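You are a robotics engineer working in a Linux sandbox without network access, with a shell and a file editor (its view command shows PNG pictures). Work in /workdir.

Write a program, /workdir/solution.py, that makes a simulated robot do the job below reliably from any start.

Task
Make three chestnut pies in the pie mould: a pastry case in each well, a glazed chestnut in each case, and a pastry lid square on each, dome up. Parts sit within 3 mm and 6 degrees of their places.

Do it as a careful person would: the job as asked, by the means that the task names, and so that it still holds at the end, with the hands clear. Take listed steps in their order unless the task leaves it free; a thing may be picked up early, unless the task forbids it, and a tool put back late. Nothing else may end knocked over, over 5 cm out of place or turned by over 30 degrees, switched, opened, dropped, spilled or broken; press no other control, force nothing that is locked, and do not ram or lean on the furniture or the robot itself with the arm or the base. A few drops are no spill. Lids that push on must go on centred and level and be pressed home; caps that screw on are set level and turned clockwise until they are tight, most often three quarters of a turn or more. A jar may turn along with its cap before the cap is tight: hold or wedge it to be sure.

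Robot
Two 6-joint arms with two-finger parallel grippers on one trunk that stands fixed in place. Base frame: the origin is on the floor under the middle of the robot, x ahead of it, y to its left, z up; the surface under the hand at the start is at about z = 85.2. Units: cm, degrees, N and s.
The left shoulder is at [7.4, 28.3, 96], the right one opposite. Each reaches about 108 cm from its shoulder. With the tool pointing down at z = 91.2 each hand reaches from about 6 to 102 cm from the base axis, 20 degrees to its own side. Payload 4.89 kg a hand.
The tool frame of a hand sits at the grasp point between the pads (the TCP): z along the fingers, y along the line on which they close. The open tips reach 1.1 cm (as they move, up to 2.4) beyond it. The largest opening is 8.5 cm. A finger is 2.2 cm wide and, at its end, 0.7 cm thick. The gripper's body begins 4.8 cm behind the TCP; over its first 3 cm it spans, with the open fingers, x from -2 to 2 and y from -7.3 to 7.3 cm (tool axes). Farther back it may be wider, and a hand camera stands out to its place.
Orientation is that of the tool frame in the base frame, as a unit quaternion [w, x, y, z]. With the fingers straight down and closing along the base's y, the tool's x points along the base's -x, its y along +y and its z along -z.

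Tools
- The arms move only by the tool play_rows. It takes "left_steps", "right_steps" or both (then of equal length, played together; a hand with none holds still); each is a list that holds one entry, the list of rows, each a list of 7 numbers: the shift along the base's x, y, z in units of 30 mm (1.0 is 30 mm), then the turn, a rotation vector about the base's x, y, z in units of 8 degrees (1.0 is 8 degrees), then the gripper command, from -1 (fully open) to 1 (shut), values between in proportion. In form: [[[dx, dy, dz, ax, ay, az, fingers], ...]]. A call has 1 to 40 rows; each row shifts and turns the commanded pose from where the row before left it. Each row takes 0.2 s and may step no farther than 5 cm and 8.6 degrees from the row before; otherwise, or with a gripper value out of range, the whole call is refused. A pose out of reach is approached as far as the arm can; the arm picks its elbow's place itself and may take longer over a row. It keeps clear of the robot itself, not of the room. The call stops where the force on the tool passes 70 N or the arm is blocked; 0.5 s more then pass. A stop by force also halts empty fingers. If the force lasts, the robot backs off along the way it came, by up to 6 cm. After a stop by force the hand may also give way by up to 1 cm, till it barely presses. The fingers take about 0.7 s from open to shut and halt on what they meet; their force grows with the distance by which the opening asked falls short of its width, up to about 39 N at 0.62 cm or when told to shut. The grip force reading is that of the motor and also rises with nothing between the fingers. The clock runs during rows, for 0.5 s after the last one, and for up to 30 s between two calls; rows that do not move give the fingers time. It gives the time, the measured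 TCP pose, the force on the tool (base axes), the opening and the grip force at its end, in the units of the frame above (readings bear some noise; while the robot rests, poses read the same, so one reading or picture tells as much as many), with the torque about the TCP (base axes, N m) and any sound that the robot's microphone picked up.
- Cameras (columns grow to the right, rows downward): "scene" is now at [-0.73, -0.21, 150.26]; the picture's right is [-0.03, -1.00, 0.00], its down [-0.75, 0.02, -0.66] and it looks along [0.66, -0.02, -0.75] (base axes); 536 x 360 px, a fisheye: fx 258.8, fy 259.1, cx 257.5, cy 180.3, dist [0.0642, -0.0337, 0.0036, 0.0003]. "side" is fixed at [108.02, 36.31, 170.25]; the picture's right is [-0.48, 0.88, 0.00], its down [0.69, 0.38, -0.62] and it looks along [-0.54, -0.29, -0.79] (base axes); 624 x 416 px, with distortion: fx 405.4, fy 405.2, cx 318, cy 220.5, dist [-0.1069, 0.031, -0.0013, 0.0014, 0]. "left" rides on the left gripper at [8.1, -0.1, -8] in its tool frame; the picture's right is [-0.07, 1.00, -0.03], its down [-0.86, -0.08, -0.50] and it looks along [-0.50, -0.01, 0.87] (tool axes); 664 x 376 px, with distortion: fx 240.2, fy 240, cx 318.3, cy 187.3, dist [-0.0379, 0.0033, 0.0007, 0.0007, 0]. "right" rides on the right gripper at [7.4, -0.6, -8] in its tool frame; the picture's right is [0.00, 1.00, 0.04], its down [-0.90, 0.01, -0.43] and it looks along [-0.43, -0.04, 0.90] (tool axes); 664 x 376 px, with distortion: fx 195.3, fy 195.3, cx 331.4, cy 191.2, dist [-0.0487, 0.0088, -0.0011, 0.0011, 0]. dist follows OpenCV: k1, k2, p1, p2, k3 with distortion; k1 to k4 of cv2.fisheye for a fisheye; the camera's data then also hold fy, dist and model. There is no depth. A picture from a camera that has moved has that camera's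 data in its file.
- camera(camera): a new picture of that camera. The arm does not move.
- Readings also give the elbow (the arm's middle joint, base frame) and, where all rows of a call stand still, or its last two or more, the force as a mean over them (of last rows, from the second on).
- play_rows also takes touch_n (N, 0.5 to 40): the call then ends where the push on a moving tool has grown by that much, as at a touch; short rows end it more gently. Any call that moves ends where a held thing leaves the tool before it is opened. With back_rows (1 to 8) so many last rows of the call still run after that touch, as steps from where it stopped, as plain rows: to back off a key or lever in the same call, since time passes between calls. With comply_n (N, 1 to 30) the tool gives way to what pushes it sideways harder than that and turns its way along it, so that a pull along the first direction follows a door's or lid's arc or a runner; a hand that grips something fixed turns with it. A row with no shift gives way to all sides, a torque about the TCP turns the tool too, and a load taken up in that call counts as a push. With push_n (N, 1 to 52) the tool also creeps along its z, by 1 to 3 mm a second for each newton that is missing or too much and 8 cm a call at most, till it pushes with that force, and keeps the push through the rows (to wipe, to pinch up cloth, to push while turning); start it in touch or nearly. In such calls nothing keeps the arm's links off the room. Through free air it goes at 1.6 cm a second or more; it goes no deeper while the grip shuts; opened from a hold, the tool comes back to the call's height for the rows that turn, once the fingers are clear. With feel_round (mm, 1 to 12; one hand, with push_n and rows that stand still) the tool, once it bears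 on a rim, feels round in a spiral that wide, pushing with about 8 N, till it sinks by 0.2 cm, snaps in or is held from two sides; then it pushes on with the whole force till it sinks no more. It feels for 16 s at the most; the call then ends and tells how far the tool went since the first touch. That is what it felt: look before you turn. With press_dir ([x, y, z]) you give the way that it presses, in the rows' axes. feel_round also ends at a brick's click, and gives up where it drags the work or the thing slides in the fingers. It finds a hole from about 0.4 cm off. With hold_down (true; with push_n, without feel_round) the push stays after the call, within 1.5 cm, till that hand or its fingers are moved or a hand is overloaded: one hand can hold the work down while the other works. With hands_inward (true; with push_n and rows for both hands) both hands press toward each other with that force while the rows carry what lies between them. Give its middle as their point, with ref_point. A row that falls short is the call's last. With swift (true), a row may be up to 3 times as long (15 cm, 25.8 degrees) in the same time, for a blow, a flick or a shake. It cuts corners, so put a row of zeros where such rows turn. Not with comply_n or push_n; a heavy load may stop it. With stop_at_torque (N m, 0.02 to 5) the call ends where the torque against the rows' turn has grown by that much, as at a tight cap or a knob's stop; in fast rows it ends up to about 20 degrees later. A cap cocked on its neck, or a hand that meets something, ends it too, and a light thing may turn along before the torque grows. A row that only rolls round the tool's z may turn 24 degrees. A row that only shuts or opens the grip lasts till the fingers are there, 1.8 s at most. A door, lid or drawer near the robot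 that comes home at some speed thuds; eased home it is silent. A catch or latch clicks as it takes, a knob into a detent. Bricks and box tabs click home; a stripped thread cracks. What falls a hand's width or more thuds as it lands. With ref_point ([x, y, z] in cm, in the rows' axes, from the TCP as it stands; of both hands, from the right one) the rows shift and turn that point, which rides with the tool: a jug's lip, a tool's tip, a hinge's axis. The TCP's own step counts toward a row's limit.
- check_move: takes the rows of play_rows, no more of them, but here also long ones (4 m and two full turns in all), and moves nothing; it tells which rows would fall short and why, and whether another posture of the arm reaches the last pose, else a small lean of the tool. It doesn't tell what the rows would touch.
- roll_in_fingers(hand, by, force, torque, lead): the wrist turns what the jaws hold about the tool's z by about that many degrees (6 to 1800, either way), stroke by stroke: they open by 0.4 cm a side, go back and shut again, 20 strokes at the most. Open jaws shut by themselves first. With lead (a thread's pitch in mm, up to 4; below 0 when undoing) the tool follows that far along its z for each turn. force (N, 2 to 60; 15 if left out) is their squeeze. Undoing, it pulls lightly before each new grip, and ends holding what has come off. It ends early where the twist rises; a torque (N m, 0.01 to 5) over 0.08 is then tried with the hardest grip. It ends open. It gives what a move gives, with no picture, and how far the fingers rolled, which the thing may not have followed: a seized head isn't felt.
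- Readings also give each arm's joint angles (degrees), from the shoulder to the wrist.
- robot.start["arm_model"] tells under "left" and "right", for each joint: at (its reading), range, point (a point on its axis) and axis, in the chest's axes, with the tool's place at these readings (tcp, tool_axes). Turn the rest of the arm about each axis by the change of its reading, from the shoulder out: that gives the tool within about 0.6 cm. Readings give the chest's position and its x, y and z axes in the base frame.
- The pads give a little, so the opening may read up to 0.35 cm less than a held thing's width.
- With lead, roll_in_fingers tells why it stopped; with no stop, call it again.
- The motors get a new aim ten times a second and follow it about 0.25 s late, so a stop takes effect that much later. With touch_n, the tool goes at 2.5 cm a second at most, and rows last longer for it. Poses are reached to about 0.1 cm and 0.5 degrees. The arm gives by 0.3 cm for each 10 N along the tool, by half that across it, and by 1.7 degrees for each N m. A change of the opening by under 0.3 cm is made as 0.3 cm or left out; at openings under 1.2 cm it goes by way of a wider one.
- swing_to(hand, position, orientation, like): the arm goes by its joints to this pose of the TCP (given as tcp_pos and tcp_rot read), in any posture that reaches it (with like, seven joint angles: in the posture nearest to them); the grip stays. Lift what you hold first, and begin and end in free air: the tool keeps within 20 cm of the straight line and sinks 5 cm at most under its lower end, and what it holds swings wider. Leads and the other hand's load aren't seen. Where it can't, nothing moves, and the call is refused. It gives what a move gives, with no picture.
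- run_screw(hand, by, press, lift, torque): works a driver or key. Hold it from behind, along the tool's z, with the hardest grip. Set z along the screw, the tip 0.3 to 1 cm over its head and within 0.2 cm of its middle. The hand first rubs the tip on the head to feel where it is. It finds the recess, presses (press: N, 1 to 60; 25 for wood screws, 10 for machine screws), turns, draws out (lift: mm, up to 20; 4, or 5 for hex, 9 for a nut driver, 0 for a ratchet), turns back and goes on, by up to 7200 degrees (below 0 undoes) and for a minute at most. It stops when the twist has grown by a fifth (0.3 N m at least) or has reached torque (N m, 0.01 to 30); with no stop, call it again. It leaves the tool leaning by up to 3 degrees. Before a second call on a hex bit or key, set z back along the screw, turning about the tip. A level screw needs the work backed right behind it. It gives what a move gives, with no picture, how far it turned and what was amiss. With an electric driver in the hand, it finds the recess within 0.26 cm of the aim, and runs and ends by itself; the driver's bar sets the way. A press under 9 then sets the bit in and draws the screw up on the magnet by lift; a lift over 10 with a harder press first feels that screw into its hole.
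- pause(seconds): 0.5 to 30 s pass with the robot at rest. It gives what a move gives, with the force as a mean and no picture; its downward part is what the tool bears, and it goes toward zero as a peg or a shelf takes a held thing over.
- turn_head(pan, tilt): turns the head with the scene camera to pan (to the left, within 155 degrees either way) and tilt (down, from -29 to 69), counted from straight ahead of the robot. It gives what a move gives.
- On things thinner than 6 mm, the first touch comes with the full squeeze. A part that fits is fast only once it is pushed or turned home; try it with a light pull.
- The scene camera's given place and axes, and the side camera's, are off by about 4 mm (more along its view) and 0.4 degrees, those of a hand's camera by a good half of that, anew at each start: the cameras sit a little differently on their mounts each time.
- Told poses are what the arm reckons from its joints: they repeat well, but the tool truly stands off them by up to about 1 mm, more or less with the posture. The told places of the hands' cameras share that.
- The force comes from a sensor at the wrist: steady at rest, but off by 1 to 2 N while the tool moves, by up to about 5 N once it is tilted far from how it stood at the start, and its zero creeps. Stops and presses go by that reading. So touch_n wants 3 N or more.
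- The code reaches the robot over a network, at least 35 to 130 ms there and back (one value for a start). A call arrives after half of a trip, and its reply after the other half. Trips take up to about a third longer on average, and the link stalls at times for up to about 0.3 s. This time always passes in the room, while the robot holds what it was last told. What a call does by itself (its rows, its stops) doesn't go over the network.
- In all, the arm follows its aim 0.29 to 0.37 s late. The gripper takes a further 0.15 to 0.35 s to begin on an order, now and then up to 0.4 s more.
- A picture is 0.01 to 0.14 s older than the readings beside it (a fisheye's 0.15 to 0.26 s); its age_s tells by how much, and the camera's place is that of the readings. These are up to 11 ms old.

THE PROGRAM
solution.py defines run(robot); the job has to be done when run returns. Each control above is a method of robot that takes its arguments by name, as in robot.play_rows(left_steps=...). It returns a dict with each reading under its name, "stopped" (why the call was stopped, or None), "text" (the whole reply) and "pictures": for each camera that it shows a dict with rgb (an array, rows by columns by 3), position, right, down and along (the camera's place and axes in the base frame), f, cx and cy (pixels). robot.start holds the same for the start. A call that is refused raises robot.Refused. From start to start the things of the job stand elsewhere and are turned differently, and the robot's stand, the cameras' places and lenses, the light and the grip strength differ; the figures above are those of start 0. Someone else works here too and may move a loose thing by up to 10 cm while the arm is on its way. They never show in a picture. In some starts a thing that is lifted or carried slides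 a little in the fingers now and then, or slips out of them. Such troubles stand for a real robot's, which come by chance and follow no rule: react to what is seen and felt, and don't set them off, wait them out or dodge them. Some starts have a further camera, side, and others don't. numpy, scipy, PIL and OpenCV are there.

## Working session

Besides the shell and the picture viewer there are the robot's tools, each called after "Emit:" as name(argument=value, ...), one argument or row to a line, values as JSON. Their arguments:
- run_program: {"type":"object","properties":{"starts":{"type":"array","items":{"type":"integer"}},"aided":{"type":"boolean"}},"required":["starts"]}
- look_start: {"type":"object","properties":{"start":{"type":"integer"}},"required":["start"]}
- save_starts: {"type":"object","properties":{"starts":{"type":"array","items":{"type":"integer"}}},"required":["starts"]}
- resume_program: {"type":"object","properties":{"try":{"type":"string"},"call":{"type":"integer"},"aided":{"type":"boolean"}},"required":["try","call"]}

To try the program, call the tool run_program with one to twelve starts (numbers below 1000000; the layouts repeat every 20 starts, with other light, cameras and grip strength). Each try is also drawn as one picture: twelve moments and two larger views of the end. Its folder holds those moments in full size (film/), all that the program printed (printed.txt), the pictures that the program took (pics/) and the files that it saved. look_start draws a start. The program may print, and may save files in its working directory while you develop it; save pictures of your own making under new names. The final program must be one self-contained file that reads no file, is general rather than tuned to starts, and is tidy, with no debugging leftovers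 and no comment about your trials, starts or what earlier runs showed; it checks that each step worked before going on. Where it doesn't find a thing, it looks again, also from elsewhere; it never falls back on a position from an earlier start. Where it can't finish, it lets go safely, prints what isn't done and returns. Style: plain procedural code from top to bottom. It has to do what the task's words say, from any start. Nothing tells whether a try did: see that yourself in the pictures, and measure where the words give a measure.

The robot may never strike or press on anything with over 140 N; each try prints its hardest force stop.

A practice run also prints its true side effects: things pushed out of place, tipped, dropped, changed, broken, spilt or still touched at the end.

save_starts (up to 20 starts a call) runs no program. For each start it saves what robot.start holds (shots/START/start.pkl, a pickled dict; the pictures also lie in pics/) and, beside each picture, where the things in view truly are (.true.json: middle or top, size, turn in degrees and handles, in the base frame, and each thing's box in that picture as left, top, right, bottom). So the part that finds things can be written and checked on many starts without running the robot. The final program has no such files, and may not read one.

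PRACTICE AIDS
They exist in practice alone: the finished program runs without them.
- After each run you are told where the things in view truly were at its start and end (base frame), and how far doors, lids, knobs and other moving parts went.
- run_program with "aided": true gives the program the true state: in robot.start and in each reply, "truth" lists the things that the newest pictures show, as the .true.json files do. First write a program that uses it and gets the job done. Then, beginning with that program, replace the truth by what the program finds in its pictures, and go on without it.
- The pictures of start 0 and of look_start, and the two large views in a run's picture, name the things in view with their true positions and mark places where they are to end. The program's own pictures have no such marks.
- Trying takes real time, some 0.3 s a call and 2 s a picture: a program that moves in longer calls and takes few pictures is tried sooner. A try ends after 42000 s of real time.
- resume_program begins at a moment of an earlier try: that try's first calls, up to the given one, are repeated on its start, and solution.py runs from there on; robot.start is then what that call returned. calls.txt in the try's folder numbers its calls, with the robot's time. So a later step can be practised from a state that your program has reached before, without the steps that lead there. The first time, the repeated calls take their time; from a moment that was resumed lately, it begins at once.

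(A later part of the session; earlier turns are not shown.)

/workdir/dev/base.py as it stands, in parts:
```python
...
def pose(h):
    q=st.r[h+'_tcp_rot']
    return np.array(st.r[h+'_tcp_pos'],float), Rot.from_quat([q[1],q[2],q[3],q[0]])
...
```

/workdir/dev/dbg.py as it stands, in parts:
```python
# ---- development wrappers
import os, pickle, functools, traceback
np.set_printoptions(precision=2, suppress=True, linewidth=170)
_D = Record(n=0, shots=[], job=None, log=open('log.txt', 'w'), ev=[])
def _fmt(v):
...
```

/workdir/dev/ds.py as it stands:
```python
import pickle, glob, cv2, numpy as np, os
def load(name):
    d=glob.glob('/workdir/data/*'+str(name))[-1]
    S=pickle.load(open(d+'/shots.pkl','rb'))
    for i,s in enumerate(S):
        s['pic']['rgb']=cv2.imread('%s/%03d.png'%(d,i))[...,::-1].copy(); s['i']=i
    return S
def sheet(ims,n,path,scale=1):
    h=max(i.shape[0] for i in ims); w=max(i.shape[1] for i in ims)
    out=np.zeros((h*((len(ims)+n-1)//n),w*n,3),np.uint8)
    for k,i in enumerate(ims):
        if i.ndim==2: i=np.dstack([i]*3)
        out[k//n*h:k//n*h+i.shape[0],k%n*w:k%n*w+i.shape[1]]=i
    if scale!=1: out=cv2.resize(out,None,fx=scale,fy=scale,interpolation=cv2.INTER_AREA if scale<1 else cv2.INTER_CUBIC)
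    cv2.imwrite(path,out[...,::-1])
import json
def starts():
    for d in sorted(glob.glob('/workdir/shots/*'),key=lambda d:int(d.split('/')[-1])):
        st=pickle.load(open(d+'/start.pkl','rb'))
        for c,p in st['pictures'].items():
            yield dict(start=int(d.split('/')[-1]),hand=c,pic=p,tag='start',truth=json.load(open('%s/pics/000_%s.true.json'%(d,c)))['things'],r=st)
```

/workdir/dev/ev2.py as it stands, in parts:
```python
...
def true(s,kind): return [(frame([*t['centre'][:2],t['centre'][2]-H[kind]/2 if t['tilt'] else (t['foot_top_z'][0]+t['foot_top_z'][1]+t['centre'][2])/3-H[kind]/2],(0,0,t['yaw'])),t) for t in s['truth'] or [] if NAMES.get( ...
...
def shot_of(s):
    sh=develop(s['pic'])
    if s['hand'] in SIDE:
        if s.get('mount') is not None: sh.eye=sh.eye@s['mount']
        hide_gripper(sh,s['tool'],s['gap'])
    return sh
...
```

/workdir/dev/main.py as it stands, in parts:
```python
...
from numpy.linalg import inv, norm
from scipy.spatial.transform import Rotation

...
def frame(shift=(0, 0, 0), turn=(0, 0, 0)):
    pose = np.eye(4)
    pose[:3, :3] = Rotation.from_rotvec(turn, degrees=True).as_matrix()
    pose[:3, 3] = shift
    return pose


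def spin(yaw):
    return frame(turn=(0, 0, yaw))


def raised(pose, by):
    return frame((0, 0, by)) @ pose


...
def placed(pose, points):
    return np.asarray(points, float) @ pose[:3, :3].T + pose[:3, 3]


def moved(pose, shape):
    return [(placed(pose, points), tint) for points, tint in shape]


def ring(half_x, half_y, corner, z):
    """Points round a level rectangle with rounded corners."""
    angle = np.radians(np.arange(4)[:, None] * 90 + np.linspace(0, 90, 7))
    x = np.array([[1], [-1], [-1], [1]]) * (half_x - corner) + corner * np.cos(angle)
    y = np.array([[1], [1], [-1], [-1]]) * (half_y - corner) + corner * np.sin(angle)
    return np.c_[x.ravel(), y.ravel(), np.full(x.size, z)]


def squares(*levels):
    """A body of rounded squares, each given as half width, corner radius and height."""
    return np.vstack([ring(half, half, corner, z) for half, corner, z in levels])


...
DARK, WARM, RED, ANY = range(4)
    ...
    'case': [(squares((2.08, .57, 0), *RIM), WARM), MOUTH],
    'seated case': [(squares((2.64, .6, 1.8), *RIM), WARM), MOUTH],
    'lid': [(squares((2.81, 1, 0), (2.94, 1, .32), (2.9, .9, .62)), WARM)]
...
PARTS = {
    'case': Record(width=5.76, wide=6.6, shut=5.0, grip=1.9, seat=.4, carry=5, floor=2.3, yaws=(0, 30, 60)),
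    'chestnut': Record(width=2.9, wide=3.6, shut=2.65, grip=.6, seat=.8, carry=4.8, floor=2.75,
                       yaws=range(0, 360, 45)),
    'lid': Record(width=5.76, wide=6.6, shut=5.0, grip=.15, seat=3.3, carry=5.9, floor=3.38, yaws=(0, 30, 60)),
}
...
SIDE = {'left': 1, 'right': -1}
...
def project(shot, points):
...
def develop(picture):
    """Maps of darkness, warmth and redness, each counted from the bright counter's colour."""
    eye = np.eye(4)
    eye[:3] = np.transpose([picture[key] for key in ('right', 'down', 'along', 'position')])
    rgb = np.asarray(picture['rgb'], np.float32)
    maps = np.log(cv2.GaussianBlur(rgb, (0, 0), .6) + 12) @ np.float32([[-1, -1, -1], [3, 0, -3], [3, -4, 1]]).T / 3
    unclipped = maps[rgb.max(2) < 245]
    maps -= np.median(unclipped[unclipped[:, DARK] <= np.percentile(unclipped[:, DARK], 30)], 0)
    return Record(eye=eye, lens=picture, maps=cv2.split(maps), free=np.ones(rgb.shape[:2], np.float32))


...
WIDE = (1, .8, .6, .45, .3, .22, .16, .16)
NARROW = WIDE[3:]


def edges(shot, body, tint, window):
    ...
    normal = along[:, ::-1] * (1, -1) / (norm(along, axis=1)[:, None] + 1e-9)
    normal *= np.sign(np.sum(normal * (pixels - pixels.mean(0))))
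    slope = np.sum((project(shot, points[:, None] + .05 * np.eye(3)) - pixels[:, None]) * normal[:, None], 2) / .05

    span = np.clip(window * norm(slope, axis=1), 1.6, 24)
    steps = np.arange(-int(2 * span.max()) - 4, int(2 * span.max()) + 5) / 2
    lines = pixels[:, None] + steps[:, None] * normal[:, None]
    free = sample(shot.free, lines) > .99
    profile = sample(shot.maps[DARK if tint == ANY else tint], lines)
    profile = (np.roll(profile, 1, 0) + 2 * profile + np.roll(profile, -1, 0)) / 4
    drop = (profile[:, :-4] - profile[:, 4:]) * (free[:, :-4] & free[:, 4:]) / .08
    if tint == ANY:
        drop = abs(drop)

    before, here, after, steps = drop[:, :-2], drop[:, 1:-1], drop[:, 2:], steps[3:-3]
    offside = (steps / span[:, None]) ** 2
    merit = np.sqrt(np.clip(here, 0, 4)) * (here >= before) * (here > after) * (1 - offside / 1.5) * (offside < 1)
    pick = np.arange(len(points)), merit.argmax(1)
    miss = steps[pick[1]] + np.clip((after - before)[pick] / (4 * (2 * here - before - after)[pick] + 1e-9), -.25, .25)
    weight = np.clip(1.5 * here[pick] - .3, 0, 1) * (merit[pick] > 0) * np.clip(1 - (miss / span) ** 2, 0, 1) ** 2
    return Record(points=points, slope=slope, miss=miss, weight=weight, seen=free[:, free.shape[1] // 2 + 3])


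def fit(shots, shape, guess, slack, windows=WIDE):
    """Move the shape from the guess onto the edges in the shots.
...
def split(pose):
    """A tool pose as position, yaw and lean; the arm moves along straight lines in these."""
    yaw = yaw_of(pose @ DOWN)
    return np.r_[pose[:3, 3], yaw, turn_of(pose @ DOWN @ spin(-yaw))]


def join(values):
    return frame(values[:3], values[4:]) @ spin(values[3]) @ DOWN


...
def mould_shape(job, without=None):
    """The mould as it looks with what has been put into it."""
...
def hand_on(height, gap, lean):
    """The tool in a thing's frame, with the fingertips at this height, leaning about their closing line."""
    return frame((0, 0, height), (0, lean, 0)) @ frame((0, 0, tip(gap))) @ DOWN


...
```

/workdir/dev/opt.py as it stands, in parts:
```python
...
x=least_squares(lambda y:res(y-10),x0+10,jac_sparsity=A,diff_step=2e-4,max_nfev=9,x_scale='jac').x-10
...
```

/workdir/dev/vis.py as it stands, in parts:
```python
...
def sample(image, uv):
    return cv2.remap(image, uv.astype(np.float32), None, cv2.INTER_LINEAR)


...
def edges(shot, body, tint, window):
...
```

View /workdir/v/a.png

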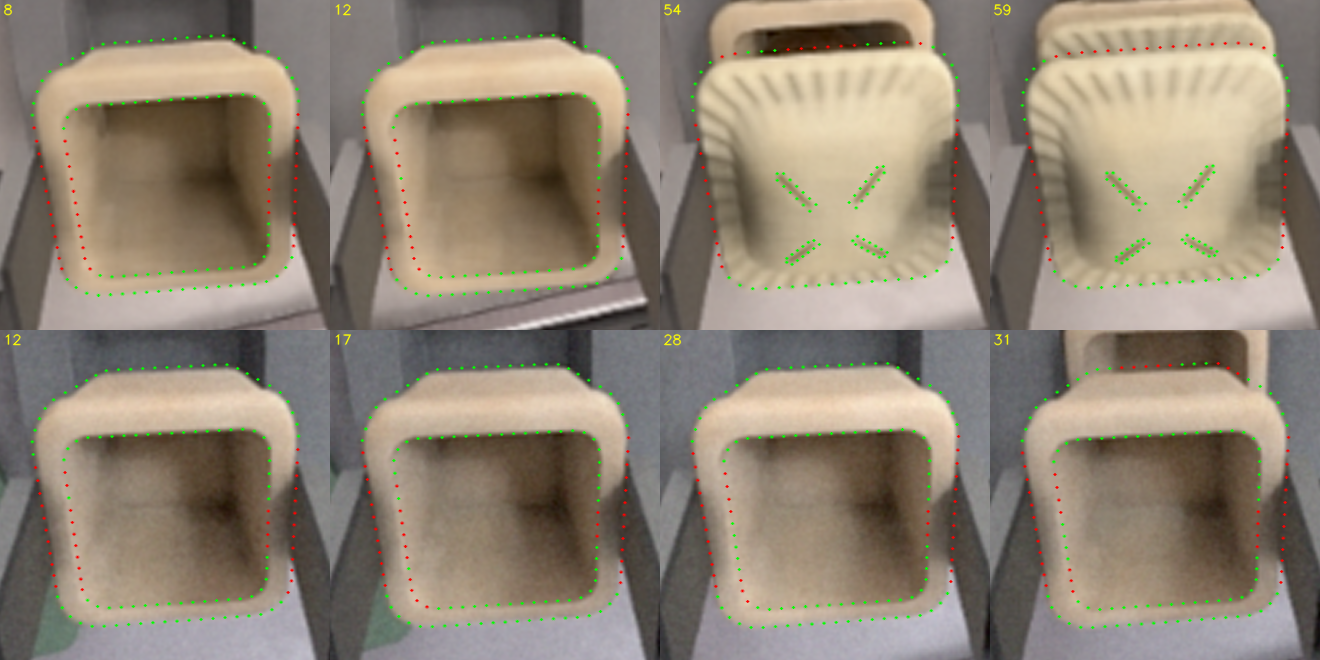

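```bash
cd /workdir/dev && ls . old; cat ev.py; cat t6.py; echo ----; cat t4.py; echo ---; cat old/opt*.py 2>/dev/null | head -60
```

```text
.:
aid.py
base.py
cam.py
col.py
dbg.py
ds.py
e1.py
e2.py
e3.py
e4.py
e5.py
e6.py
e7.py
e8.py
e9.py
ev.py
ev2.py
main.py
old
opt.py
reach.py
shape.json
shp.py
t1.py
t10.py
t2.py
t3.py
t4.py
t5.py
t6.py
t7.py
t8.py
t9.py
vis.py

old:
ev.py
opt.py
shape.json
shp.py
vis.py
from ds import *; import vis; from vis import *
np.set_printoptions(precision=2,suppress=True,linewidth=170)
NAMES={'pastry case':'case','pastry lid':'lid','glazed chestnut':'nut','pie mould':'mould'}
H={'case':2.9,'lid':1.8,'nut':2.1,'mould':2.2}
def true(s,kind): return [(frame([*t['centre'][:2],t['centre'][2]-H[kind]/2 if t['tilt'] else (t['foot_top_z'][0]+t['foot_top_z'][1]+t['centre'][2])/3-H[kind]/2],(0,0,t['yaw'])),t) for t in s['truth'] if NAMES.get(t['name'])==kind]
def draw(shot,found,z=1):
    im=shot.lens['rgb'].copy(); im[shot.free<.5]=im[shot.free<.5]//2+(0,0,70)
    im=cv2.resize(im,None,fx=z,fy=z,interpolation=cv2.INTER_CUBIC)
    for e in found:
        for uv,n,m,w in zip(e.uv,e.normal,e.miss,e.weight):
            p=lambda q:tuple(int(round(16*((c+.5)*z-.5))) for c in np.clip(q,-999,999))
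            cv2.circle(im,p(uv),12,(0,255,0) if w>.3 else (255,0,0),-1,cv2.LINE_AA,4)
    return im
def crop(im,found,z,r=None):
    uv=np.vstack([e.uv for e in found])*z; c=(uv.min(0)+uv.max(0))/2; r=r or int((uv.max(0)-uv.min(0)).max()*.7)
    return cv2.getRectSubPix(im,(2*r,2*r),tuple(map(float,c.round())))
def mshape(s,M,skip=None):
    shape=list(SHAPES['mould'])
    for i in range(3):
        W=frame((PITCH*(i-1),0,0)); add=moved(W,SHAPES['well'])
        for k in ('case','lid'):
            for T,_ in true(s,k):
                d=(inv(M@W)@T)[:3,3]
                if norm(d[:2])<1 and d[2]<3.6 and (k=='lid' or d[2]<1): add=moved(inv(M)@T,SHAPES['seated' if k=='case' else k])
        if i!=skip: shape+=add
    return shape
def calibrated(name):
    S=load(name); mounts={}
    for h in ('left','right'):
        C=[s for s in S if s['tag']=='calib' and s['hand']==h]
        if not C: continue
        sh=[develop(s['pic'],s['tool'],s['gap']) for s in C]; M=true(C[0],'mould')[0][0]
        f=fit(sh,mshape(C[0],M),M,[2,2,1,0,0,10],mount=True); dz=M[2,3]-f.T[2,3]
        mounts[h]=NS(m=frame(f.total[6:9],f.total[9:])@frame(-dz*(inv(sh[0].eye)@C[0]['tool'])[:3,2]),f=f,sh=sh,M=M,Mv=frame((0,0,dz))@f.T)
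    for s in S: s['shot']=develop(s['pic'],s['tool'],s['gap'],mounts[s['hand']].m if s['hand'] in mounts else np.eye(4))
    return S,mounts
RUNS=sorted(d.split('/')[-1] for d in glob.glob('/workdir/data/018*'))
from ev import *; import time, collections
R=collections.defaultdict(list); rng=np.random.default_rng(0); ims=[]
def noisy(T,a=.25,b=4): return T@frame(rng.normal(0,a,3)*(1,1,0),(0,0,rng.normal(0,b)))
def near(s,kind,p): return min(true(s,kind),key=lambda a:norm(a[0][:3,3]-p))
def rec(key,f,T,t,tool,kind,shot=None,lim=.2):
    e=(spin(-yaw_of(tool@DOWN))@(f.T-T))[:3,3]; y=wrap(yaw_of(f.T)-yaw_of(T),360 if kind=='nut' else 90)
    R[key].append([*e,y,tilt_of(f.T)-t['tilt'],f.outer,f.inner,f.seen])
    if norm(e[:2])>lim or abs(y)>8:
        print(n,i,key,e,round(y)); ims.append(cv2.resize(crop(draw(shot,f.found[-1],3),f.found[-1],3),(300,300)))
for n in RUNS:
    S,m=calibrated(n)
    for i,s in enumerate(S):
        k=s['kind']; sh=s['shot']
        if s['tag'] in('pre','over','check'): M=m[s['hand']].Mv
        if s['tag']=='pre':
            T,t=near(s,k,s['tool'][:3,3]); tl=8 if k!='nut' else 0
            f=fit([S[i-1]['shot']],SHAPES[k],noisy(T),[2,2,.5*(k!='nut'),tl,tl,40]); rec((k,'look'),f,T,t,s['tool'],k,S[i-1]['shot'],.3)
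            f=fit([S[i-1]['shot'],sh],SHAPES[k],f.T,[2,2,.5,tl,tl,40],NARROW); rec((k,'look+pre'),f,T,t,s['tool'],k,sh)
        if s['tag']=='over':
            T,t=near(s,k,s['tool'][:3,3]-(0,0,2)); tl=5 if k!='nut' else 0
            f=fit([sh],SHAPES[k],noisy(T,.15,2),[.4,.4,.2,tl,tl,8],NARROW); rec((k,'held'),f,T,t,s['tool'],k,sh)
            hide(sh,placed(T,SHAPES[k][0][0]*1.05))
            if n[-3:]!='101':
                f=fit([sh],mshape(s,M),noisy(M,.15,.5),[1,1,0,0,0,3],NARROW); rec((k,'mould'),f,M,dict(tilt=0),s['tool'],k,sh)
        if s['tag']=='check':
            T,t=near(s,k,S[i-1]['tool'][:3,3]-(0,0,5)); shape=SHAPES['seated' if k=='case' else k]
            f=fit([sh],shape,noisy(T,.2),[1,1,0,0,0,20]); rec((k,'check'),f,T,t,s['tool'],k,sh)
            f=fit([sh],shape,noisy(T,.2),[1,1,.5,8,8,20]); rec((k,'check6'),f,T,t,s['tool'],k,sh,.4)
            if k!='nut': f=fit([sh,S[i-1]['shot']],shape,noisy(T,.2),[1,1,.5,8,8,20]); rec((k,'check+post'),f,T,t,s['tool'],k,S[i-1]['shot'])
for k,v in sorted(R.items()): v=np.array(v); print('%-22s'%str(k),len(v),'mean',v.mean(0)[:5],'sd',v.std(0)[:5],'min',v.min(0)[5:])
if ims: sheet(ims[:15],5,'../v/a.png')
----
from ev import *; import time, collections
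R=collections.defaultdict(list); t0=time.time()
def go(s,sh,tag,mid,rad,table,name,tol):
    for kind in ('case','lid','nut'):
        D=detect(sh,kind,mid,rad,table)
        for f in D:
            d,k=min((norm((f.T-T)[:2,3]),k) for k in ('case','lid','nut') for T,_ in true(s,k)); f.k=k if d<3.5 else 'none'
            R[tag,kind,f.k].append((f.blob,f.outer,f.inner))
        for T,_ in true(s,kind):
            if norm(T[:2,3]-mid)<rad-1 and not any(norm((f.T-T)[:2,3])<tol for f in D): print('miss',name,tag,s.get('i'),kind,end='; ')
for s in starts():
    if s['hand']!='scene': continue
    M=true(s,'mould')[0][0]; go(s,develop(s['pic']),'scene',M[:2,3],52,M[2,3],s['start'],2.8)
for n in RUNS:
    S,m=calibrated(n)
    for s in S:
        if s['tag']!='look': continue
        p=placed(s['tool'],(2.3,0,13))[:2]
        go(s,s['shot'],'look',p,4,m[s['hand']].M[2,3],n,.6)
print()
for k,v in sorted(R.items()): print(k,len(v),*np.percentile(v,[0,10,50,90,100],axis=0).T)
print(time.time()-t0)
---
from ev import *; import json
from scipy.optimize import least_squares
from scipy.sparse import lil_matrix
obs=[]; groups={}; objs={}
for n in RUNS:
    S,m=calibrated(n)
    for s in S:
        if s['tag'] not in ('calib','look','pre','post','check') or s['hand'] not in m: continue
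        sh=s['shot']; g=groups.setdefault((n,s['hand']),len(groups)); M=m[s['hand']].M
        allp=[(k,T) for k in ('case','lid','nut') for T,_ in true(s,k)]
        for kind in H:
            for T,t in true(s,kind):
                d=T[:3,3]-sh.eye[:3,3]
                if t['tilt'] or norm(d)>32 or norm(d[:2])>-d[2]*1.0: continue
                inm=(abs(placed(inv(M),T[:3,3])[:2])<(12,4)).all(); shape=SHAPES[kind]
                if kind=='mould': shape=NS(body=shape.body,tint=shape.tint,holes=shape.holes)
                elif inm:
                    if kind!='lid' and any(k=='lid' and norm((Q-T)[:2,3])<2 for k,Q in allp): continue
                    if kind!='case' and (s['tag']!='check' or norm(d[:2])>6): continue
                    if kind=='case': shape=SHAPES['seated']
                f=fit([sh],shape,T,[.3,.3,.3,0,0,1],windows=(.5,.4,.3,.25,.25))
                if f.seen<.7: continue
                o=objs.setdefault((n,kind,tuple(t['centre'])),len(objs)); loops=[]
                for j,e in enumerate(f.found[0]):
                    if kind=='mould' and j and any(k!='nut' and norm((Q[:3,3]-e.points.mean(0))[:2])<3 for k,Q in allp): continue
                    ok=e.weight>.25
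                    if ok.sum()>3: loops.append((j,(e.uv+e.normal*e.miss[:,None])[ok][::2],norm(e.slope,axis=1)[ok][::2]))
                if loops: obs.append(NS(shot=NS(eye=sh.eye,lens={k:v for k,v in sh.lens.items() if k!='rgb'}),g=g,o=o,kind='seated' if shape is SHAPES['seated'] else kind,T=T,loops=loops))
print(len(obs),len(objs))
keys=[k for k in shp.P0]; x0=np.r_[[shp.P0[k] for k in keys],np.zeros(6*len(groups)+4*len(objs))]; nk=len(keys); ng=6*len(groups)
own={'mould':lambda k:k[0]=='m' or k in('wh','wr','pitch'),'case':lambda k:k[0]=='c','seated':lambda k:k[0]=='c' or k=='s0','lid':lambda k:k[0] in 'ls' and k!='s0','nut':lambda k:k[0]=='n' or k[0]=='w' and k[1].isdigit()}
def res(x,split=False):
    SH=shp.shapes(dict(zip(keys,x))); Ms=[frame(v[:3],v[3:]) for v in x[nk:nk+ng].reshape(-1,6)]; Os=[frame(v[:3],(0,0,v[3])) for v in x[nk+ng:].reshape(-1,4)]; out=[]
    for o in obs:
        sh=NS(eye=o.shot.eye@Ms[o.g],lens=o.shot.lens); r=[]; T=o.T@Os[o.o]
        for j,q,sc in o.loops:
            uv=project(sh,placed(T,SH[o.kind].holes[j-1] if j else SH[o.kind].body))
            uv=uv[cv2.convexHull(uv.astype(np.float32),returnPoints=False)[:,0]]; t=np.roll(uv,-1,0)-uv; nn=t[:,::-1]*(1,-1)/(norm(t,axis=1)[:,None]+1e-12)
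            nn*=np.sign(np.sum(nn*(uv-uv.mean(0)))); r.append((q@nn.T-(uv*nn).sum(1)).max(1)/sc)
        out.append(np.concatenate(r))
    if split: return out
    r=np.concatenate(out)/.05; r=np.sign(r)*np.sqrt(np.log1p(r*r))*.3
    return np.r_[r,(x-x0)/np.r_[[.1]*nk,[.3,.3,.3,.3,.3,.3]*len(groups),[.03,.03,.03,.3]*len(objs)]]
R=res(x0,True); N=sum(map(len,R)); A=lil_matrix((N+len(x0),len(x0)),dtype=np.int8); i=0
for o,r in zip(obs,R):
    A[i:i+len(r),[j for j,k in enumerate(keys) if own[o.kind](k)]+list(range(nk+6*o.g,nk+6*o.g+6))+list(range(nk+ng+4*o.o,nk+ng+4*o.o+4))]=1; i+=len(r)
for j in range(len(x0)): A[N+j,j]=1
x=least_squares(lambda y:res(y-10),x0+10,jac_sparsity=A,diff_step=2e-4,max_nfev=9,x_scale='jac').x-10
print(' '.join('%s=%.2f'%kv for kv in zip(keys,x))); json.dump(dict(zip(keys,map(float,x))),open('shape.json','w'))
R=res(x,True)
for k in own: r=np.concatenate([r for o,r in zip(obs,R) if o.kind==k]); print(k,len(r),'mad %.3f'%np.median(abs(r)),'p90 %.3f'%np.percentile(abs(r),90))
for g,i in groups.items(): print(g,x[nk+6*i:nk+6*i+6])
```

```bash
cd /workdir/dev && cat shp.py; grep -n "def edges" -A42 vis.py; grep -n "def develop" -A14 vis.py; grep -n "SHAPES" vis.py | head -5; python - <<'E'
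import json; print(' '.join('%s=%.2f'%kv for kv in json.load(open('shape.json')).items()))
E
diff opt.py old/opt.py | head -5
```

```text
from vis import *
import json, os
P0=dict(mx=12.4,my=4.2,mr=.9,wh=2.7,wr=.7,pitch=8.,
 c0=1.9,c0r=.5,c1=2.75,c1z=2.3,c2=2.8,c2z=2.65,c3=2.67,cr=.85,ch=2.2,chr=.35,s0=2.45,
 l0=2.72,l1=2.8,l1z=.3,l2=2.7,l2z=.7,lr=.85,sa=.55,sb=1.55,saz=1.76,sbz=1.6,sw=.06,
 nz=.9,nu=.8,nd=.6,ny0=-1.45,ny1=1.45,w0=.6,w1=1.05,w2=1.38,w3=1.5,w4=1.42,w5=1.15,w6=.72,w7=.25)
if os.path.exists('shape.json'): P0.update(json.load(open('shape.json')))
def shapes(p):
    p=NS(**p)
    rim=[(p.c1,p.cr,p.c1z),(p.c2,p.cr,p.c2z),(p.c3,p.cr-.1,2.9)]; mouth=[ring(p.ch,p.ch,p.chr,2.9)]
    slit=[(p.sa,-p.sw,p.saz),(p.sb,-p.sw,p.sbz),(p.sb,p.sw,p.sbz),(p.sa,p.sw,p.saz)]
    a=np.radians(np.arange(0,360,15)); ys=np.interp([-1.45,-1.33,-1.0,-.55,0,.6,1.12,1.45],[-1.45,1.45],[p.ny0,p.ny1])
    nut=np.vstack([np.c_[w*np.cos(a),np.full(a.size,y),p.nz+w*np.sin(a)*np.where(a<np.pi,p.nu,p.nd)] for y,w in zip(ys,[getattr(p,'w%d'%i) for i in range(8)])])
    return {'mould':NS(body=ring(p.mx,p.my,p.mr,2.2),tint=CONTRAST,holes=[ring(p.wh,p.wh,p.wr,2.2)+(x*p.pitch,0,0) for x in (-1,0,1)]),
     'case':NS(body=loft((p.c0,p.c0r,0),*rim),tint=WARM,holes=mouth),'seated':NS(body=loft((p.s0,.6,1.8),*rim),tint=WARM,holes=mouth),
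     'lid':NS(body=loft((p.l0,p.lr,0),(p.l1,p.lr,p.l1z),(p.l2,p.lr-.1,p.l2z)),tint=WARM,holes=[placed(spin(y),slit) for y in (45,135,225,315)]),
     'nut':NS(body=nut,tint=RED,holes=[])}
SHAPES.update(shapes(P0))
129:def edges(shot, body, tint, window):
130-    rim = cv2.convexHull(project(shot, body).astype(np.float32), returnPoints=False)[:, 0]
131-    loop = body[np.r_[rim, rim[0]]]
132-    uv = project(shot, loop)
133-    run = np.r_[0, np.cumsum(norm(np.diff(uv, axis=0), axis=1))]
134-    length = norm(np.diff(loop, axis=0), axis=1).sum()
135-    at = np.linspace(0, run[-1], int(min(6 * length, 30 + 1.8 * length)), endpoint=False)
136-    points = np.transpose([np.interp(at, run, c) for c in loop.T])
137-    uv = project(shot, points)
138-    along = np.roll(uv, -1, 0) - np.roll(uv, 1, 0)
139-    normal = along[:, ::-1] * (1, -1) / (norm(along, axis=1)[:, None] + 1e-9)
140-    normal *= np.sign(np.sum(normal * (uv - uv.mean(0))))
141-    slope = np.sum((project(shot, points[:, None] + .01 * np.eye(3)) - uv[:, None]) * normal[:, None], 2) / .01
142-    span = np.clip(window * norm(slope, axis=1), 1.6, 24)
143-    steps = np.arange(-int(2 * span.max()) - 4, int(2 * span.max()) + 5) / 2
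144-    lines = uv[:, None] + steps[:, None] * normal[:, None]
145-    profile = sample(shot.maps[tint % 3], lines)
146-    profile = (np.roll(profile, 1, 0) + 2 * profile + np.roll(profile, -1, 0)) / 4
147-    free = sample(shot.free, lines) > .99
148-    drop = (profile[:, :-4] - profile[:, 4:]) * (free[:, :-4] & free[:, 4:]) / .08
149-    drop = abs(drop) if tint == CONTRAST else drop
150-    before, here, after, steps = drop[:, :-2], drop[:, 1:-1], drop[:, 2:], steps[3:-3]
151-    merit = np.sqrt(np.clip(here, 0, 4)) * (here >= before) * (here > after) * (1 - (steps / span[:, None]) ** 2 / 1.5) * (abs(steps) < span[:, None])
152-    pick = np.arange(len(points)), merit.argmax(1)
153-    miss = steps[pick[1]] + np.clip((after - before)[pick] / (4 * (2 * here - before - after)[pick] + 1e-9), -.25, .25)
154-    weight = np.clip(1.5 * here[pick] - .3, 0, 1) * (merit[pick] > 0) * np.clip(1 - (miss / span) ** 2, 0, 1) ** 2
155-    return NS(points=points, slope=slope, miss=miss, weight=weight, seen=free[:, free.shape[1] // 2 + 3], uv=uv, normal=normal)
156-
157-
158-WIDE, NARROW = (1, .8, .6, .45, .3, .22, .16, .16), (.45, .3, .22, .16, .16)
159-
160-
161-def fit(shots, shape, guess, slack, windows=WIDE, mount=False):
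162-    slack = np.r_[slack, [.3, .3, .3, .25, .25, .25] if mount else []] + 1e-4
163-    total, T = np.zeros(len(slack)), guess
164-    eyes = [shot.eye for shot in shots]
165-    for window in windows:
166-        H, g = np.diag(slack ** -2.0), -total / slack ** 2
167-        tally = np.zeros((len(shape), 3)); found=[]
168-        for shot in shots:
169-            found.append([])
170-            for i, (body, tint) in enumerate(moved(T, shape)):
171-                e = edges(shot, body, tint, window); found[-1].append(e)
110:def develop(picture, tool=None, gap=None, mount=np.eye(4)):
111-    eye = np.eye(4)
112-    eye[:3] = np.transpose([picture[k] for k in ('right', 'down', 'along', 'position')])
113-    rgb = np.asarray(picture['rgb'], np.float32)
114-    level = np.log(cv2.GaussianBlur(rgb, (0, 0), .6) + 12)
115-    maps = level @ np.float32([[-1, -1, -1], [3, 0, -3], [3, -4, 1]]).T / 3
116-    unclipped = maps[rgb.max(2) < 245]
117-    maps -= np.median(unclipped[unclipped[:, DARK] <= np.percentile(unclipped[:, DARK], 30)], 0)
118-    shot = NS(eye=eye @ mount, lens=picture, maps=cv2.split(maps), free=np.ones(rgb.shape[:2], np.float32))
119-    if tool is not None:
120-        for side in (-1, 1):
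121-            end = tip(gap)
122-            for x, corners in ((1.25, [(-.12, .12), (.85, .12), (1.55, -.6), (1.55, -4.4), (-.12, -4.4)]),
123-                               (2.1, [(.3, -3.8), (2.4, -3.6), (4, -6), (3, -9), (-2.5, -9)])):
124-                hide(shot, placed(tool, [(sx, side * (gap / 2 + y), end + z) for sx in (-x, x) for y, z in corners]))
64:SHAPES = {
227:        tries = [fit([shot], SHAPES[kind], base @ spin(yaw), slack) for yaw in (range(0, 360, 60) if kind == 'nut' else (0, 30, 60))]
mx=12.47 my=4.29 mr=0.81 wh=2.70 wr=0.78 pitch=8.19 c0=2.08 c0r=0.57 c1=2.88 c1z=2.28 c2=2.89 c2z=2.79 c3=2.79 cr=0.96 ch=2.24 chr=0.59 s0=2.64 l0=2.81 l1=2.94 l1z=0.32 l2=2.90 l2z=0.62 lr=1.00 sa=0.59 sb=1.56 saz=1.80 sbz=1.61 sw=0.10 nz=0.79 nu=0.87 nd=0.75 ny0=-1.34 ny1=1.38 w0=0.59 w1=1.01 w2=1.34 w3=1.46 w4=1.41 w5=1.16 w6=0.77 w7=0.29
```

```bash
cd /workdir/dev && cp shape.json shape_old.json && python - <<'E'
s=open('vis.py').read()
s=s.replace("""    before, here, after, steps = drop[:, :-2], drop[:, 1:-1], drop[:, 2:], steps[3:-3]
    merit = np.sqrt(np.clip(here, 0, 4)) *""","""    dark = sample(shot.maps[0], lines); dark = (np.roll(dark, 1, 0) + 2 * dark + np.roll(dark, -1, 0)) / 4
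    steep = drop * np.exp(-(dark[:, :-4] + dark[:, 4:]) * POWER * (1 if tint % 3 else .5)); drop = drop[:, 1:-1]
    before, here, after, steps = steep[:, :-2], steep[:, 1:-1], steep[:, 2:], steps[3:-3]
    merit = np.sqrt(np.clip(drop, 0, 4)) *""").replace("np.clip(1.5 * here[pick] - .3","np.clip(1.5 * drop[pick] - .3")
s=s.replace("def edges(shot","import os\nPOWER=float(os.environ.get('POWER',1))\ndef edges(shot")
open('vis.py','w').write(s)
s=open('opt.py').read().replace("open('shape.json','w')","open('shape_%s.json'%vis.POWER,'w')").replace("for g,i in groups.items(): print(g,x[nk+6*i:nk+6*i+6])","print('mount sd',x[nk:nk+ng].reshape(-1,6).std(0),'mean',x[nk:nk+ng].reshape(-1,6).mean(0))")
open('opt.py','w').write(s)
E
time ( (POWER=0 OMP_NUM_THREADS=1 python opt.py > /tmp/o0 2>&1 &  POWER=1 OMP_NUM_THREADS=1 python opt.py > /tmp/o1 2>&1; wait) ); cat /tmp/o0 /tmp/o1
```

```text
Traceback (most recent call last):
  File "/workdir/dev/opt.py", line 16, in <module>
    if kind=='mould': shape=NS(body=shape.body,tint=shape.tint,holes=shape.holes)
                                    ^^^^^^^^^^
AttributeError: 'list' object has no attribute 'body'
Traceback (most recent call last):
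  File "/workdir/dev/opt.py", line 16, in <module>
    if kind=='mould': shape=NS(body=shape.body,tint=shape.tint,holes=shape.holes)
                                    ^^^^^^^^^^
AttributeError: 'list' object has no attribute 'body'
real	0m2.960s
user	0m4.900s
sys	0m0.826s
```

```bash
cd /workdir/dev && cp main.py main_v1.py && python - <<'E'
s=open('main.py').read()
old=s[s.index("    profile = sample(shot.maps[DARK if tint == ANY else tint], lines)"):s.index("    return Record(points=points, slope=slope")]
new='''    dark, profile = (convolve1d(sample(shot.maps[layer], lines), (.25, .5, .25), 0, mode='wrap')
                     for layer in (DARK, DARK if tint == ANY else tint))
    drop = (profile[:, :-4] - profile[:, 4:]) * (free[:, :-4] & free[:, 4:]) / .08
    if tint == ANY:
        drop = abs(drop)

    # Blur shifts an edge in these logarithmic maps toward its dark side; weighing by brightness undoes that.
    steep = drop * np.exp(-(dark[:, :-4] + dark[:, 4:]) * POWER * (1 if tint in (WARM, RED) else .5))
    before, here, after, drop, steps = steep[:, :-2], steep[:, 1:-1], steep[:, 2:], drop[:, 1:-1], steps[3:-3]
    offside = (steps / span[:, None]) ** 2
    merit = np.sqrt(np.clip(drop, 0, 4)) * (here >= before) * (here > after) * (1 - offside / 1.5) * (offside < 1)
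    pick = np.arange(len(points)), merit.argmax(1)
    miss = steps[pick[1]] + np.clip((after - before)[pick] / (4 * (2 * here - before - after)[pick] + 1e-9), -.25, .25)
    weight = np.clip(1.5 * drop[pick] - .3, 0, 1) * (merit[pick] > 0) * np.clip(1 - (miss / span) ** 2, 0, 1) ** 2
'''
s=s.replace(old,new).replace("from scipy.spatial.transform","from scipy.ndimage import convolve1d\nfrom scipy.spatial.transform").replace("NARROW = WIDE[3:]\n","NARROW = WIDE[3:]\nPOWER = 1\n")
open('main.py','w').write(s)
E
cat >> ev2.py <<'E'
def true_wells(s,M):
    W=[{},{},{}]
    for i in range(3):
        for k in PARTS:
            for T,_ in true(s,k):
                d=(inv(M)@T)[:3,3]-(8.2*(i-1),0,PARTS[k].seat)
                if norm(d[:2])<1 and abs(d[2])<.4: W[i][k]=inv(M)@T
    return W
def calibrated(name):
    """all shots with mounts from the calibration views, height set by the truth"""
    S=load(name); mounts={}
    for h in SIDE:
        C=[s for s in S if s['tag'] in('calib',) and s['hand']==h]
        if not C:
            I=[s['i'] for s in S if s['tag']=='calibrate' and s['hand']==h]
            if not I: continue
            C=S[I[-1]-3:I[-1]+1]
        sh=[shot_of({**s,'mount':None}) for s in C]; M=true(C[0],'mould')[0][0]
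        f=fit(sh,mould_shape(Record(mould=M,wells=true_wells(C[0],M))),M,(2,2,1,0,0,10,.3,.3,.3,.25,.25,.25)); dz=M[2,3]-f.pose[2,3]
        mounts[h]=Record(m=f.mount@inv(sh[0].eye)@raised(sh[0].eye,dz),f=f,M=M,Mv=raised(f.pose,dz),dz=dz)
    for s in S:
        s['kind']={'nut':'chestnut'}.get(s.get('kind'),s.get('kind'))
        s['shot']=shot_of({**s,'mount':mounts[s['hand']].m if s['hand'] in mounts else None})
    return S,mounts
def runs(*pats): return sorted(d.split('/')[-1] for p in pats for d in glob.glob('/workdir/data/%s*'%p))
E
cat > shp.py <<'E'
from ev2 import *
P0=json.load(open('shape_old.json'))
def shapes(p):
    p=Record(**p)
    rim=[(p.c1,p.cr,p.c1z),(p.c2,p.cr,p.c2z),(p.c3,p.cr-.1,2.9)]; mouth=(ring(p.ch,p.ch,p.chr,2.9),DARK)
    slit=[(p.sa,-p.sw,p.saz),(p.sb,-p.sw,p.sbz),(p.sb,p.sw,p.sbz),(p.sa,p.sw,p.saz)]
    a=np.radians(np.arange(0,360,15)); ys=np.interp([-1.45,-1.33,-1.0,-.55,0,.6,1.12,1.45],[-1.45,1.45],[p.ny0,p.ny1])
    nut=np.vstack([np.c_[w*np.cos(a),np.full(a.size,y),np.maximum(0,p.nz+w*np.sin(a)*np.where(a<np.pi,p.nu,p.nd))] for y,w in zip(ys,[getattr(p,'w%d'%i) for i in range(8)])])
    return {'mould':[(ring(p.mx,p.my,p.mr,2.2),ANY)]+[(ring(p.wh,p.wh,p.wr,2.2)+(x*p.pitch,0,0),DARK) for x in (-1,0,1)],
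     'case':[(squares((p.c0,p.c0r,0),*rim),WARM),mouth],'seated case':[(squares((p.s0,.6,1.8),*rim),WARM),mouth],
     'lid':[(squares((p.l0,p.lr,0),(p.l1,p.lr,p.l1z),(p.l2,p.lr-.1,p.l2z)),WARM)]+[(placed(spin(y),slit),DARK) for y in (45,135,225,315)],
     'chestnut':[(nut,RED)]}
E
cat > opt.py <<'E'
from shp import *; import sys
from scipy.optimize import least_squares
from scipy.sparse import lil_matrix
main.POWER=float(sys.argv[1])
if len(sys.argv)>2: P0.update(json.load(open(sys.argv[2])))
SH0=shapes(P0); obs=[]; groups={}; objs={}
for n in runs('018','019'):
    S,m=calibrated(n); seen={}
    for s in S:
        if s['tag'] not in ('calib','look','pre','post','check','calibrate','bring','pick','inspect') or s['hand'] not in m: continue
        sh=s['shot']; g=groups.setdefault((n,s['hand']),len(groups)); M=m[s['hand']].M
        allp=[(k,T) for k in PARTS for T,_ in true(s,k)]
        for kind in ('mould',*PARTS):
            for T,t in true(s,kind):
                d=T[:3,3]-sh.eye[:3,3]; key=kind
                if t['tilt'] or norm(d)>32 or norm(d[:2])>-d[2]*1.0: continue
                inm=(abs(placed(inv(M),T[:3,3])[:2])<(12,4)).all()
                if kind!='mould' and inm:
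                    if kind!='lid' and any(k=='lid' and norm((Q-T)[:2,3])<2 for k,Q in allp): continue
                    if kind!='case' and (s['tag'] not in('check','inspect') or norm(d[:2])>6): continue
                    if kind=='case': key='seated case'
                ok=(n,kind,tuple(t['centre'])); seen[ok]=seen.get(ok,0)+1
                if seen[ok]>8: continue
                f=fit([sh],SH0[key],T,[.3,.3,.3,0,0,1],windows=(.5,.4,.3,.25,.25))
                if f.seen<.7: continue
                o=objs.setdefault(ok,len(objs)); loops=[]
                for j,(b,tt) in enumerate(moved(f.pose,SH0[key])):
                    e=edges(sh,b,tt,.3)
                    if kind=='mould' and j and any(k!='chestnut' and norm((Q[:3,3]-e.points.mean(0))[:2])<3 for k,Q in allp): continue
                    uv=project(sh,e.points); al=np.roll(uv,-1,0)-np.roll(uv,1,0); nn=al[:,::-1]*(1,-1)/(norm(al,axis=1)[:,None]+1e-9); nn*=np.sign(np.sum(nn*(uv-uv.mean(0))))
                    ok=e.weight>.25
                    if ok.sum()>3: loops.append((j,(uv+nn*e.miss[:,None])[ok][::2],norm(e.slope,axis=1)[ok][::2]))
                if loops: obs.append(Record(shot=Record(eye=sh.eye,lens={k:v for k,v in sh.lens.items() if k!='rgb'}),g=g,o=o,kind=key,T=T,loops=loops))
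print(len(obs),len(objs))
def proj(shot,P):
    q=placed(inv(shot.eye),P); x,y=q[:,0]/q[:,2],q[:,1]/q[:,2]; L=shot.lens; k=L['dist']; r2=x*x+y*y; g=1+r2*(k[0]+r2*(k[1]+r2*k[4]))
    return np.c_[L['f']*(x*g+2*k[2]*x*y+k[3]*(r2+2*x*x))+L['cx'],L['fy']*(y*g+2*k[3]*x*y+k[2]*(r2+2*y*y))+L['cy']]
keys=list(P0); x0=np.r_[[P0[k] for k in keys],np.zeros(6*len(groups)+4*len(objs))]; nk=len(keys); ng=6*len(groups)
own={'mould':lambda k:k[0]=='m' or k in('wh','wr','pitch'),'case':lambda k:k[0]=='c','seated case':lambda k:k[0]=='c' or k=='s0','lid':lambda k:k[0] in 'ls' and k!='s0','chestnut':lambda k:k[0]=='n' or k[0]=='w' and k[1].isdigit()}
def res(x,split=False):
    SH=shapes(dict(zip(keys,x))); Ms=[frame(v[:3],v[3:]) for v in x[nk:nk+ng].reshape(-1,6)]; Os=[frame(v[:3],(0,0,v[3])) for v in x[nk+ng:].reshape(-1,4)]; out=[]
    for o in obs:
        sh=Record(eye=o.shot.eye@Ms[o.g],lens=o.shot.lens); r=[]; T=o.T@Os[o.o]
        for j,q,sc in o.loops:
            uv=proj(sh,placed(T,SH[o.kind][j][0]))
            uv=uv[cv2.convexHull(uv.astype(np.float32),returnPoints=False)[:,0]]; t=np.roll(uv,-1,0)-uv; nn=t[:,::-1]*(1,-1)/(norm(t,axis=1)[:,None]+1e-12)
            nn*=np.sign(np.sum(nn*(uv-uv.mean(0)))); r.append((q@nn.T-(uv*nn).sum(1)).max(1)/sc)
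        out.append(np.concatenate(r))
    if split: return out
    r=np.concatenate(out)/.05; r=np.sign(r)*np.sqrt(np.log1p(r*r))*.3
    return np.r_[r,(x-x0)/np.r_[[.1]*nk,[.1,.1,.1,.2,.2,.2]*len(groups),[.03,.03,.03,.3]*len(objs)]]
R=res(x0,True); N=sum(map(len,R)); A=lil_matrix((N+len(x0),len(x0)),dtype=np.int8); i=0
for o,r in zip(obs,R):
    A[i:i+len(r),[j for j,k in enumerate(keys) if own[o.kind](k)]+list(range(nk+6*o.g,nk+6*o.g+6))+list(range(nk+ng+4*o.o,nk+ng+4*o.o+4))]=1; i+=len(r)
for j in range(len(x0)): A[N+j,j]=1
x=least_squares(lambda y:res(y-10),x0+10,jac_sparsity=A,diff_step=2e-4,max_nfev=8,x_scale='jac').x-10
print(' '.join('%s=%.2f'%kv for kv in zip(keys,x))); json.dump(dict(zip(keys,map(float,x))),open('shape_%s.json'%main.POWER,'w'))
R=res(x,True)
for k in own: r=np.concatenate([r for o,r in zip(obs,R) if o.kind==k]); print(k,len(r),'mad %.3f'%np.median(abs(r)),'p90 %.3f'%np.percentile(abs(r),90),end='; ')
print('\nmount sd',x[nk:nk+ng].reshape(-1,6).std(0),'mean',x[nk:nk+ng].reshape(-1,6).mean(0))
E
export OMP_NUM_THREADS=1 OPENBLAS_NUM_THREADS=1; time ( (python opt.py 0 > /tmp/o0 2>&1 &  python opt.py 1 > /tmp/o1 2>&1; wait) ); cat /tmp/o0 /tmp/o1
```

```text
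657 194
mx=12.46 my=4.29 mr=0.80 wh=2.69 wr=0.80 pitch=8.19 c0=2.08 c0r=0.60 c1=2.90 c1z=2.36 c2=2.90 c2z=2.79 c3=2.80 cr=1.00 ch=2.24 chr=0.61 s0=2.67 l0=2.80 l1=2.94 l1z=0.29 l2=2.91 l2z=0.60 lr=1.03 sa=0.61 sb=1.54 saz=1.81 sbz=1.60 sw=0.10 nz=0.80 nu=0.86 nd=0.75 ny0=-1.34 ny1=1.37 w0=0.59 w1=1.01 w2=1.33 w3=1.46 w4=1.41 w5=1.15 w6=0.77 w7=0.31
mould 7311 mad 0.024 p90 0.076; case 3987 mad 0.027 p90 0.079; seated case 14236 mad 0.024 p90 0.069; lid 6836 mad 0.022 p90 0.059; chestnut 4896 mad 0.032 p90 0.098; 
mount sd [0.02 0.03 0.03 0.05 0.05 0.1 ] mean [ 0.03  0.    0.02  0.02 -0.05 -0.04]
659 194
mx=12.46 my=4.29 mr=0.79 wh=2.71 wr=0.81 pitch=8.19 c0=2.05 c0r=0.59 c1=2.87 c1z=2.36 c2=2.86 c2z=2.78 c3=2.76 cr=0.99 ch=2.26 chr=0.63 s0=2.66 l0=2.76 l1=2.90 l1z=0.30 l2=2.86 l2z=0.61 lr=0.99 sa=0.61 sb=1.53 saz=1.81 sbz=1.61 sw=0.10 nz=0.80 nu=0.86 nd=0.77 ny0=-1.39 ny1=1.42 w0=0.59 w1=1.03 w2=1.37 w3=1.50 w4=1.46 w5=1.20 w6=0.80 w7=0.32
mould 7309 mad 0.023 p90 0.074; case 4007 mad 0.022 p90 0.070; seated case 14266 mad 0.022 p90 0.070; lid 6900 mad 0.021 p90 0.057; chestnut 4900 mad 0.029 p90 0.105; 
mount sd [0.02 0.03 0.02 0.04 0.05 0.09] mean [ 0.03 -0.    0.    0.01 -0.05 -0.04]
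real	0m50.713s
user	1m35.223s
sys	0m2.811s
```

```bash
cd /workdir/dev && cat > t11.py <<'E'
from ev2 import *
np.set_printoptions(precision=0,linewidth=200)
for name,i in (('019_start200',8),('019_start219',17)):
    s=load(name)[i]; sh=shot_of(s); G=s['tool']@inv(hand_on(1.9,5.0,0))
    shape=moved(np.diag([1,s['gap']/5.76,1,1]),SHAPES['case']); f=fit([sh],shape,G,(.4,.1,.25,2,6,2),NARROW)
    for a,b in (((-2.05,-1,0),(-2.05,1,0)),((2.8,-1,2.9),(2.8,1,2.9))):
        uv=project(sh,placed(f.pose,np.linspace(a,b,30))); L=uv[:,None]+np.arange(-6,7)[:,None]*np.array([0,1.])
        c=sample(s['pic']['rgb'].astype(np.float32),L).mean(0)
        print(name,'Y  ',c.mean(1)); print(name,'R-B',c[:,0]-c[:,2]); print(name,'log',100*np.log((c[:,0]+12)/(c[:,2]+12)))
E
python t11.py
```

```text
019_start200 Y   [ 64.  65.  65.  65.  65.  63.  83. 134. 156. 158. 159. 161. 165.]
019_start200 R-B [ 5.  5.  5.  5.  7. 13. 25. 41. 52. 57. 59. 61. 64.]
019_start200 log [ 7.  6.  6.  6.  9. 17. 26. 28. 31. 34. 35. 36. 37.]
019_start200 Y   [110. 125. 143. 145. 143. 150. 170. 176. 177. 176. 175. 174. 170.]
019_start200 R-B [52. 54. 57. 57. 53. 44. 33. 26. 23. 23. 22. 22. 21.]
019_start200 log [43. 40. 37. 37. 35. 27. 18. 14. 12. 12. 12. 12. 12.]
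019_start219 Y   [ 64.  64.  63.  63.  62.  65.  96. 140. 153. 153. 151. 151. 152.]
019_start219 R-B [-6. -6. -7. -6. -3.  4. 17. 31. 41. 45. 47. 49. 50.]
019_start219 log [-8. -9. -9. -8. -4.  5. 16. 21. 25. 27. 29. 30. 31.]
019_start219 Y   [125. 140. 141. 137. 135. 139. 145. 146. 145. 145. 145. 144. 144.]
019_start219 R-B [43. 43. 41. 37. 30. 18.  5. -3. -7. -8. -7. -7. -7.]
019_start219 log [32. 28. 27. 25. 20. 12.  3. -2. -4. -5. -5. -5. -5.]
```

```bash
cd /workdir/dev && python - <<'E'
s=open('main.py').read()
s=s.replace("""    before, here, after, drop, steps = steep""","""    if POWER >= 2:
        colour = convolve1d(sample(shot.rgb, lines), (.25, .5, .25), 0, mode='wrap')
        change = colour[:, :-4] - colour[:, 4:]
        if POWER == 3 and tint in (WARM, RED): change -= .7 * change.mean(2, keepdims=True)
        steep = norm(change, axis=2)
    before, here, after, drop, steps = steep""").replace("Record(eye=eye, lens=picture, maps","Record(eye=eye, lens=picture, rgb=cv2.GaussianBlur(rgb, (0, 0), .6), maps")
open('main.py','w').write(s)
E
export OMP_NUM_THREADS=1 OPENBLAS_NUM_THREADS=1; time ( (python opt.py 2 shape_1.0.json > /tmp/o0 2>&1 &  python opt.py 3 shape_1.0.json > /tmp/o1 2>&1; wait) ); cat /tmp/o0 /tmp/o1
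```

```text
657 194
mx=12.46 my=4.29 mr=0.78 wh=2.71 wr=0.81 pitch=8.19 c0=2.04 c0r=0.58 c1=2.79 c1z=2.40 c2=2.80 c2z=2.81 c3=2.71 cr=0.85 ch=2.25 chr=0.64 s0=2.69 l0=2.68 l1=2.83 l1z=0.32 l2=2.81 l2z=0.64 lr=0.91 sa=0.63 sb=1.51 saz=1.81 sbz=1.62 sw=0.10 nz=0.81 nu=0.85 nd=0.79 ny0=-1.39 ny1=1.41 w0=0.61 w1=1.02 w2=1.36 w3=1.50 w4=1.46 w5=1.19 w6=0.80 w7=0.33
mould 7290 mad 0.022 p90 0.072; case 3930 mad 0.015 p90 0.044; seated case 13211 mad 0.017 p90 0.063; lid 6698 mad 0.019 p90 0.055; chestnut 4713 mad 0.024 p90 0.067; 
mount sd [0.02 0.02 0.02 0.04 0.05 0.1 ] mean [ 0.02 -0.    0.02  0.   -0.05 -0.04]
real	1m11.102s
user	1m16.108s
sys	0m11.899s
```

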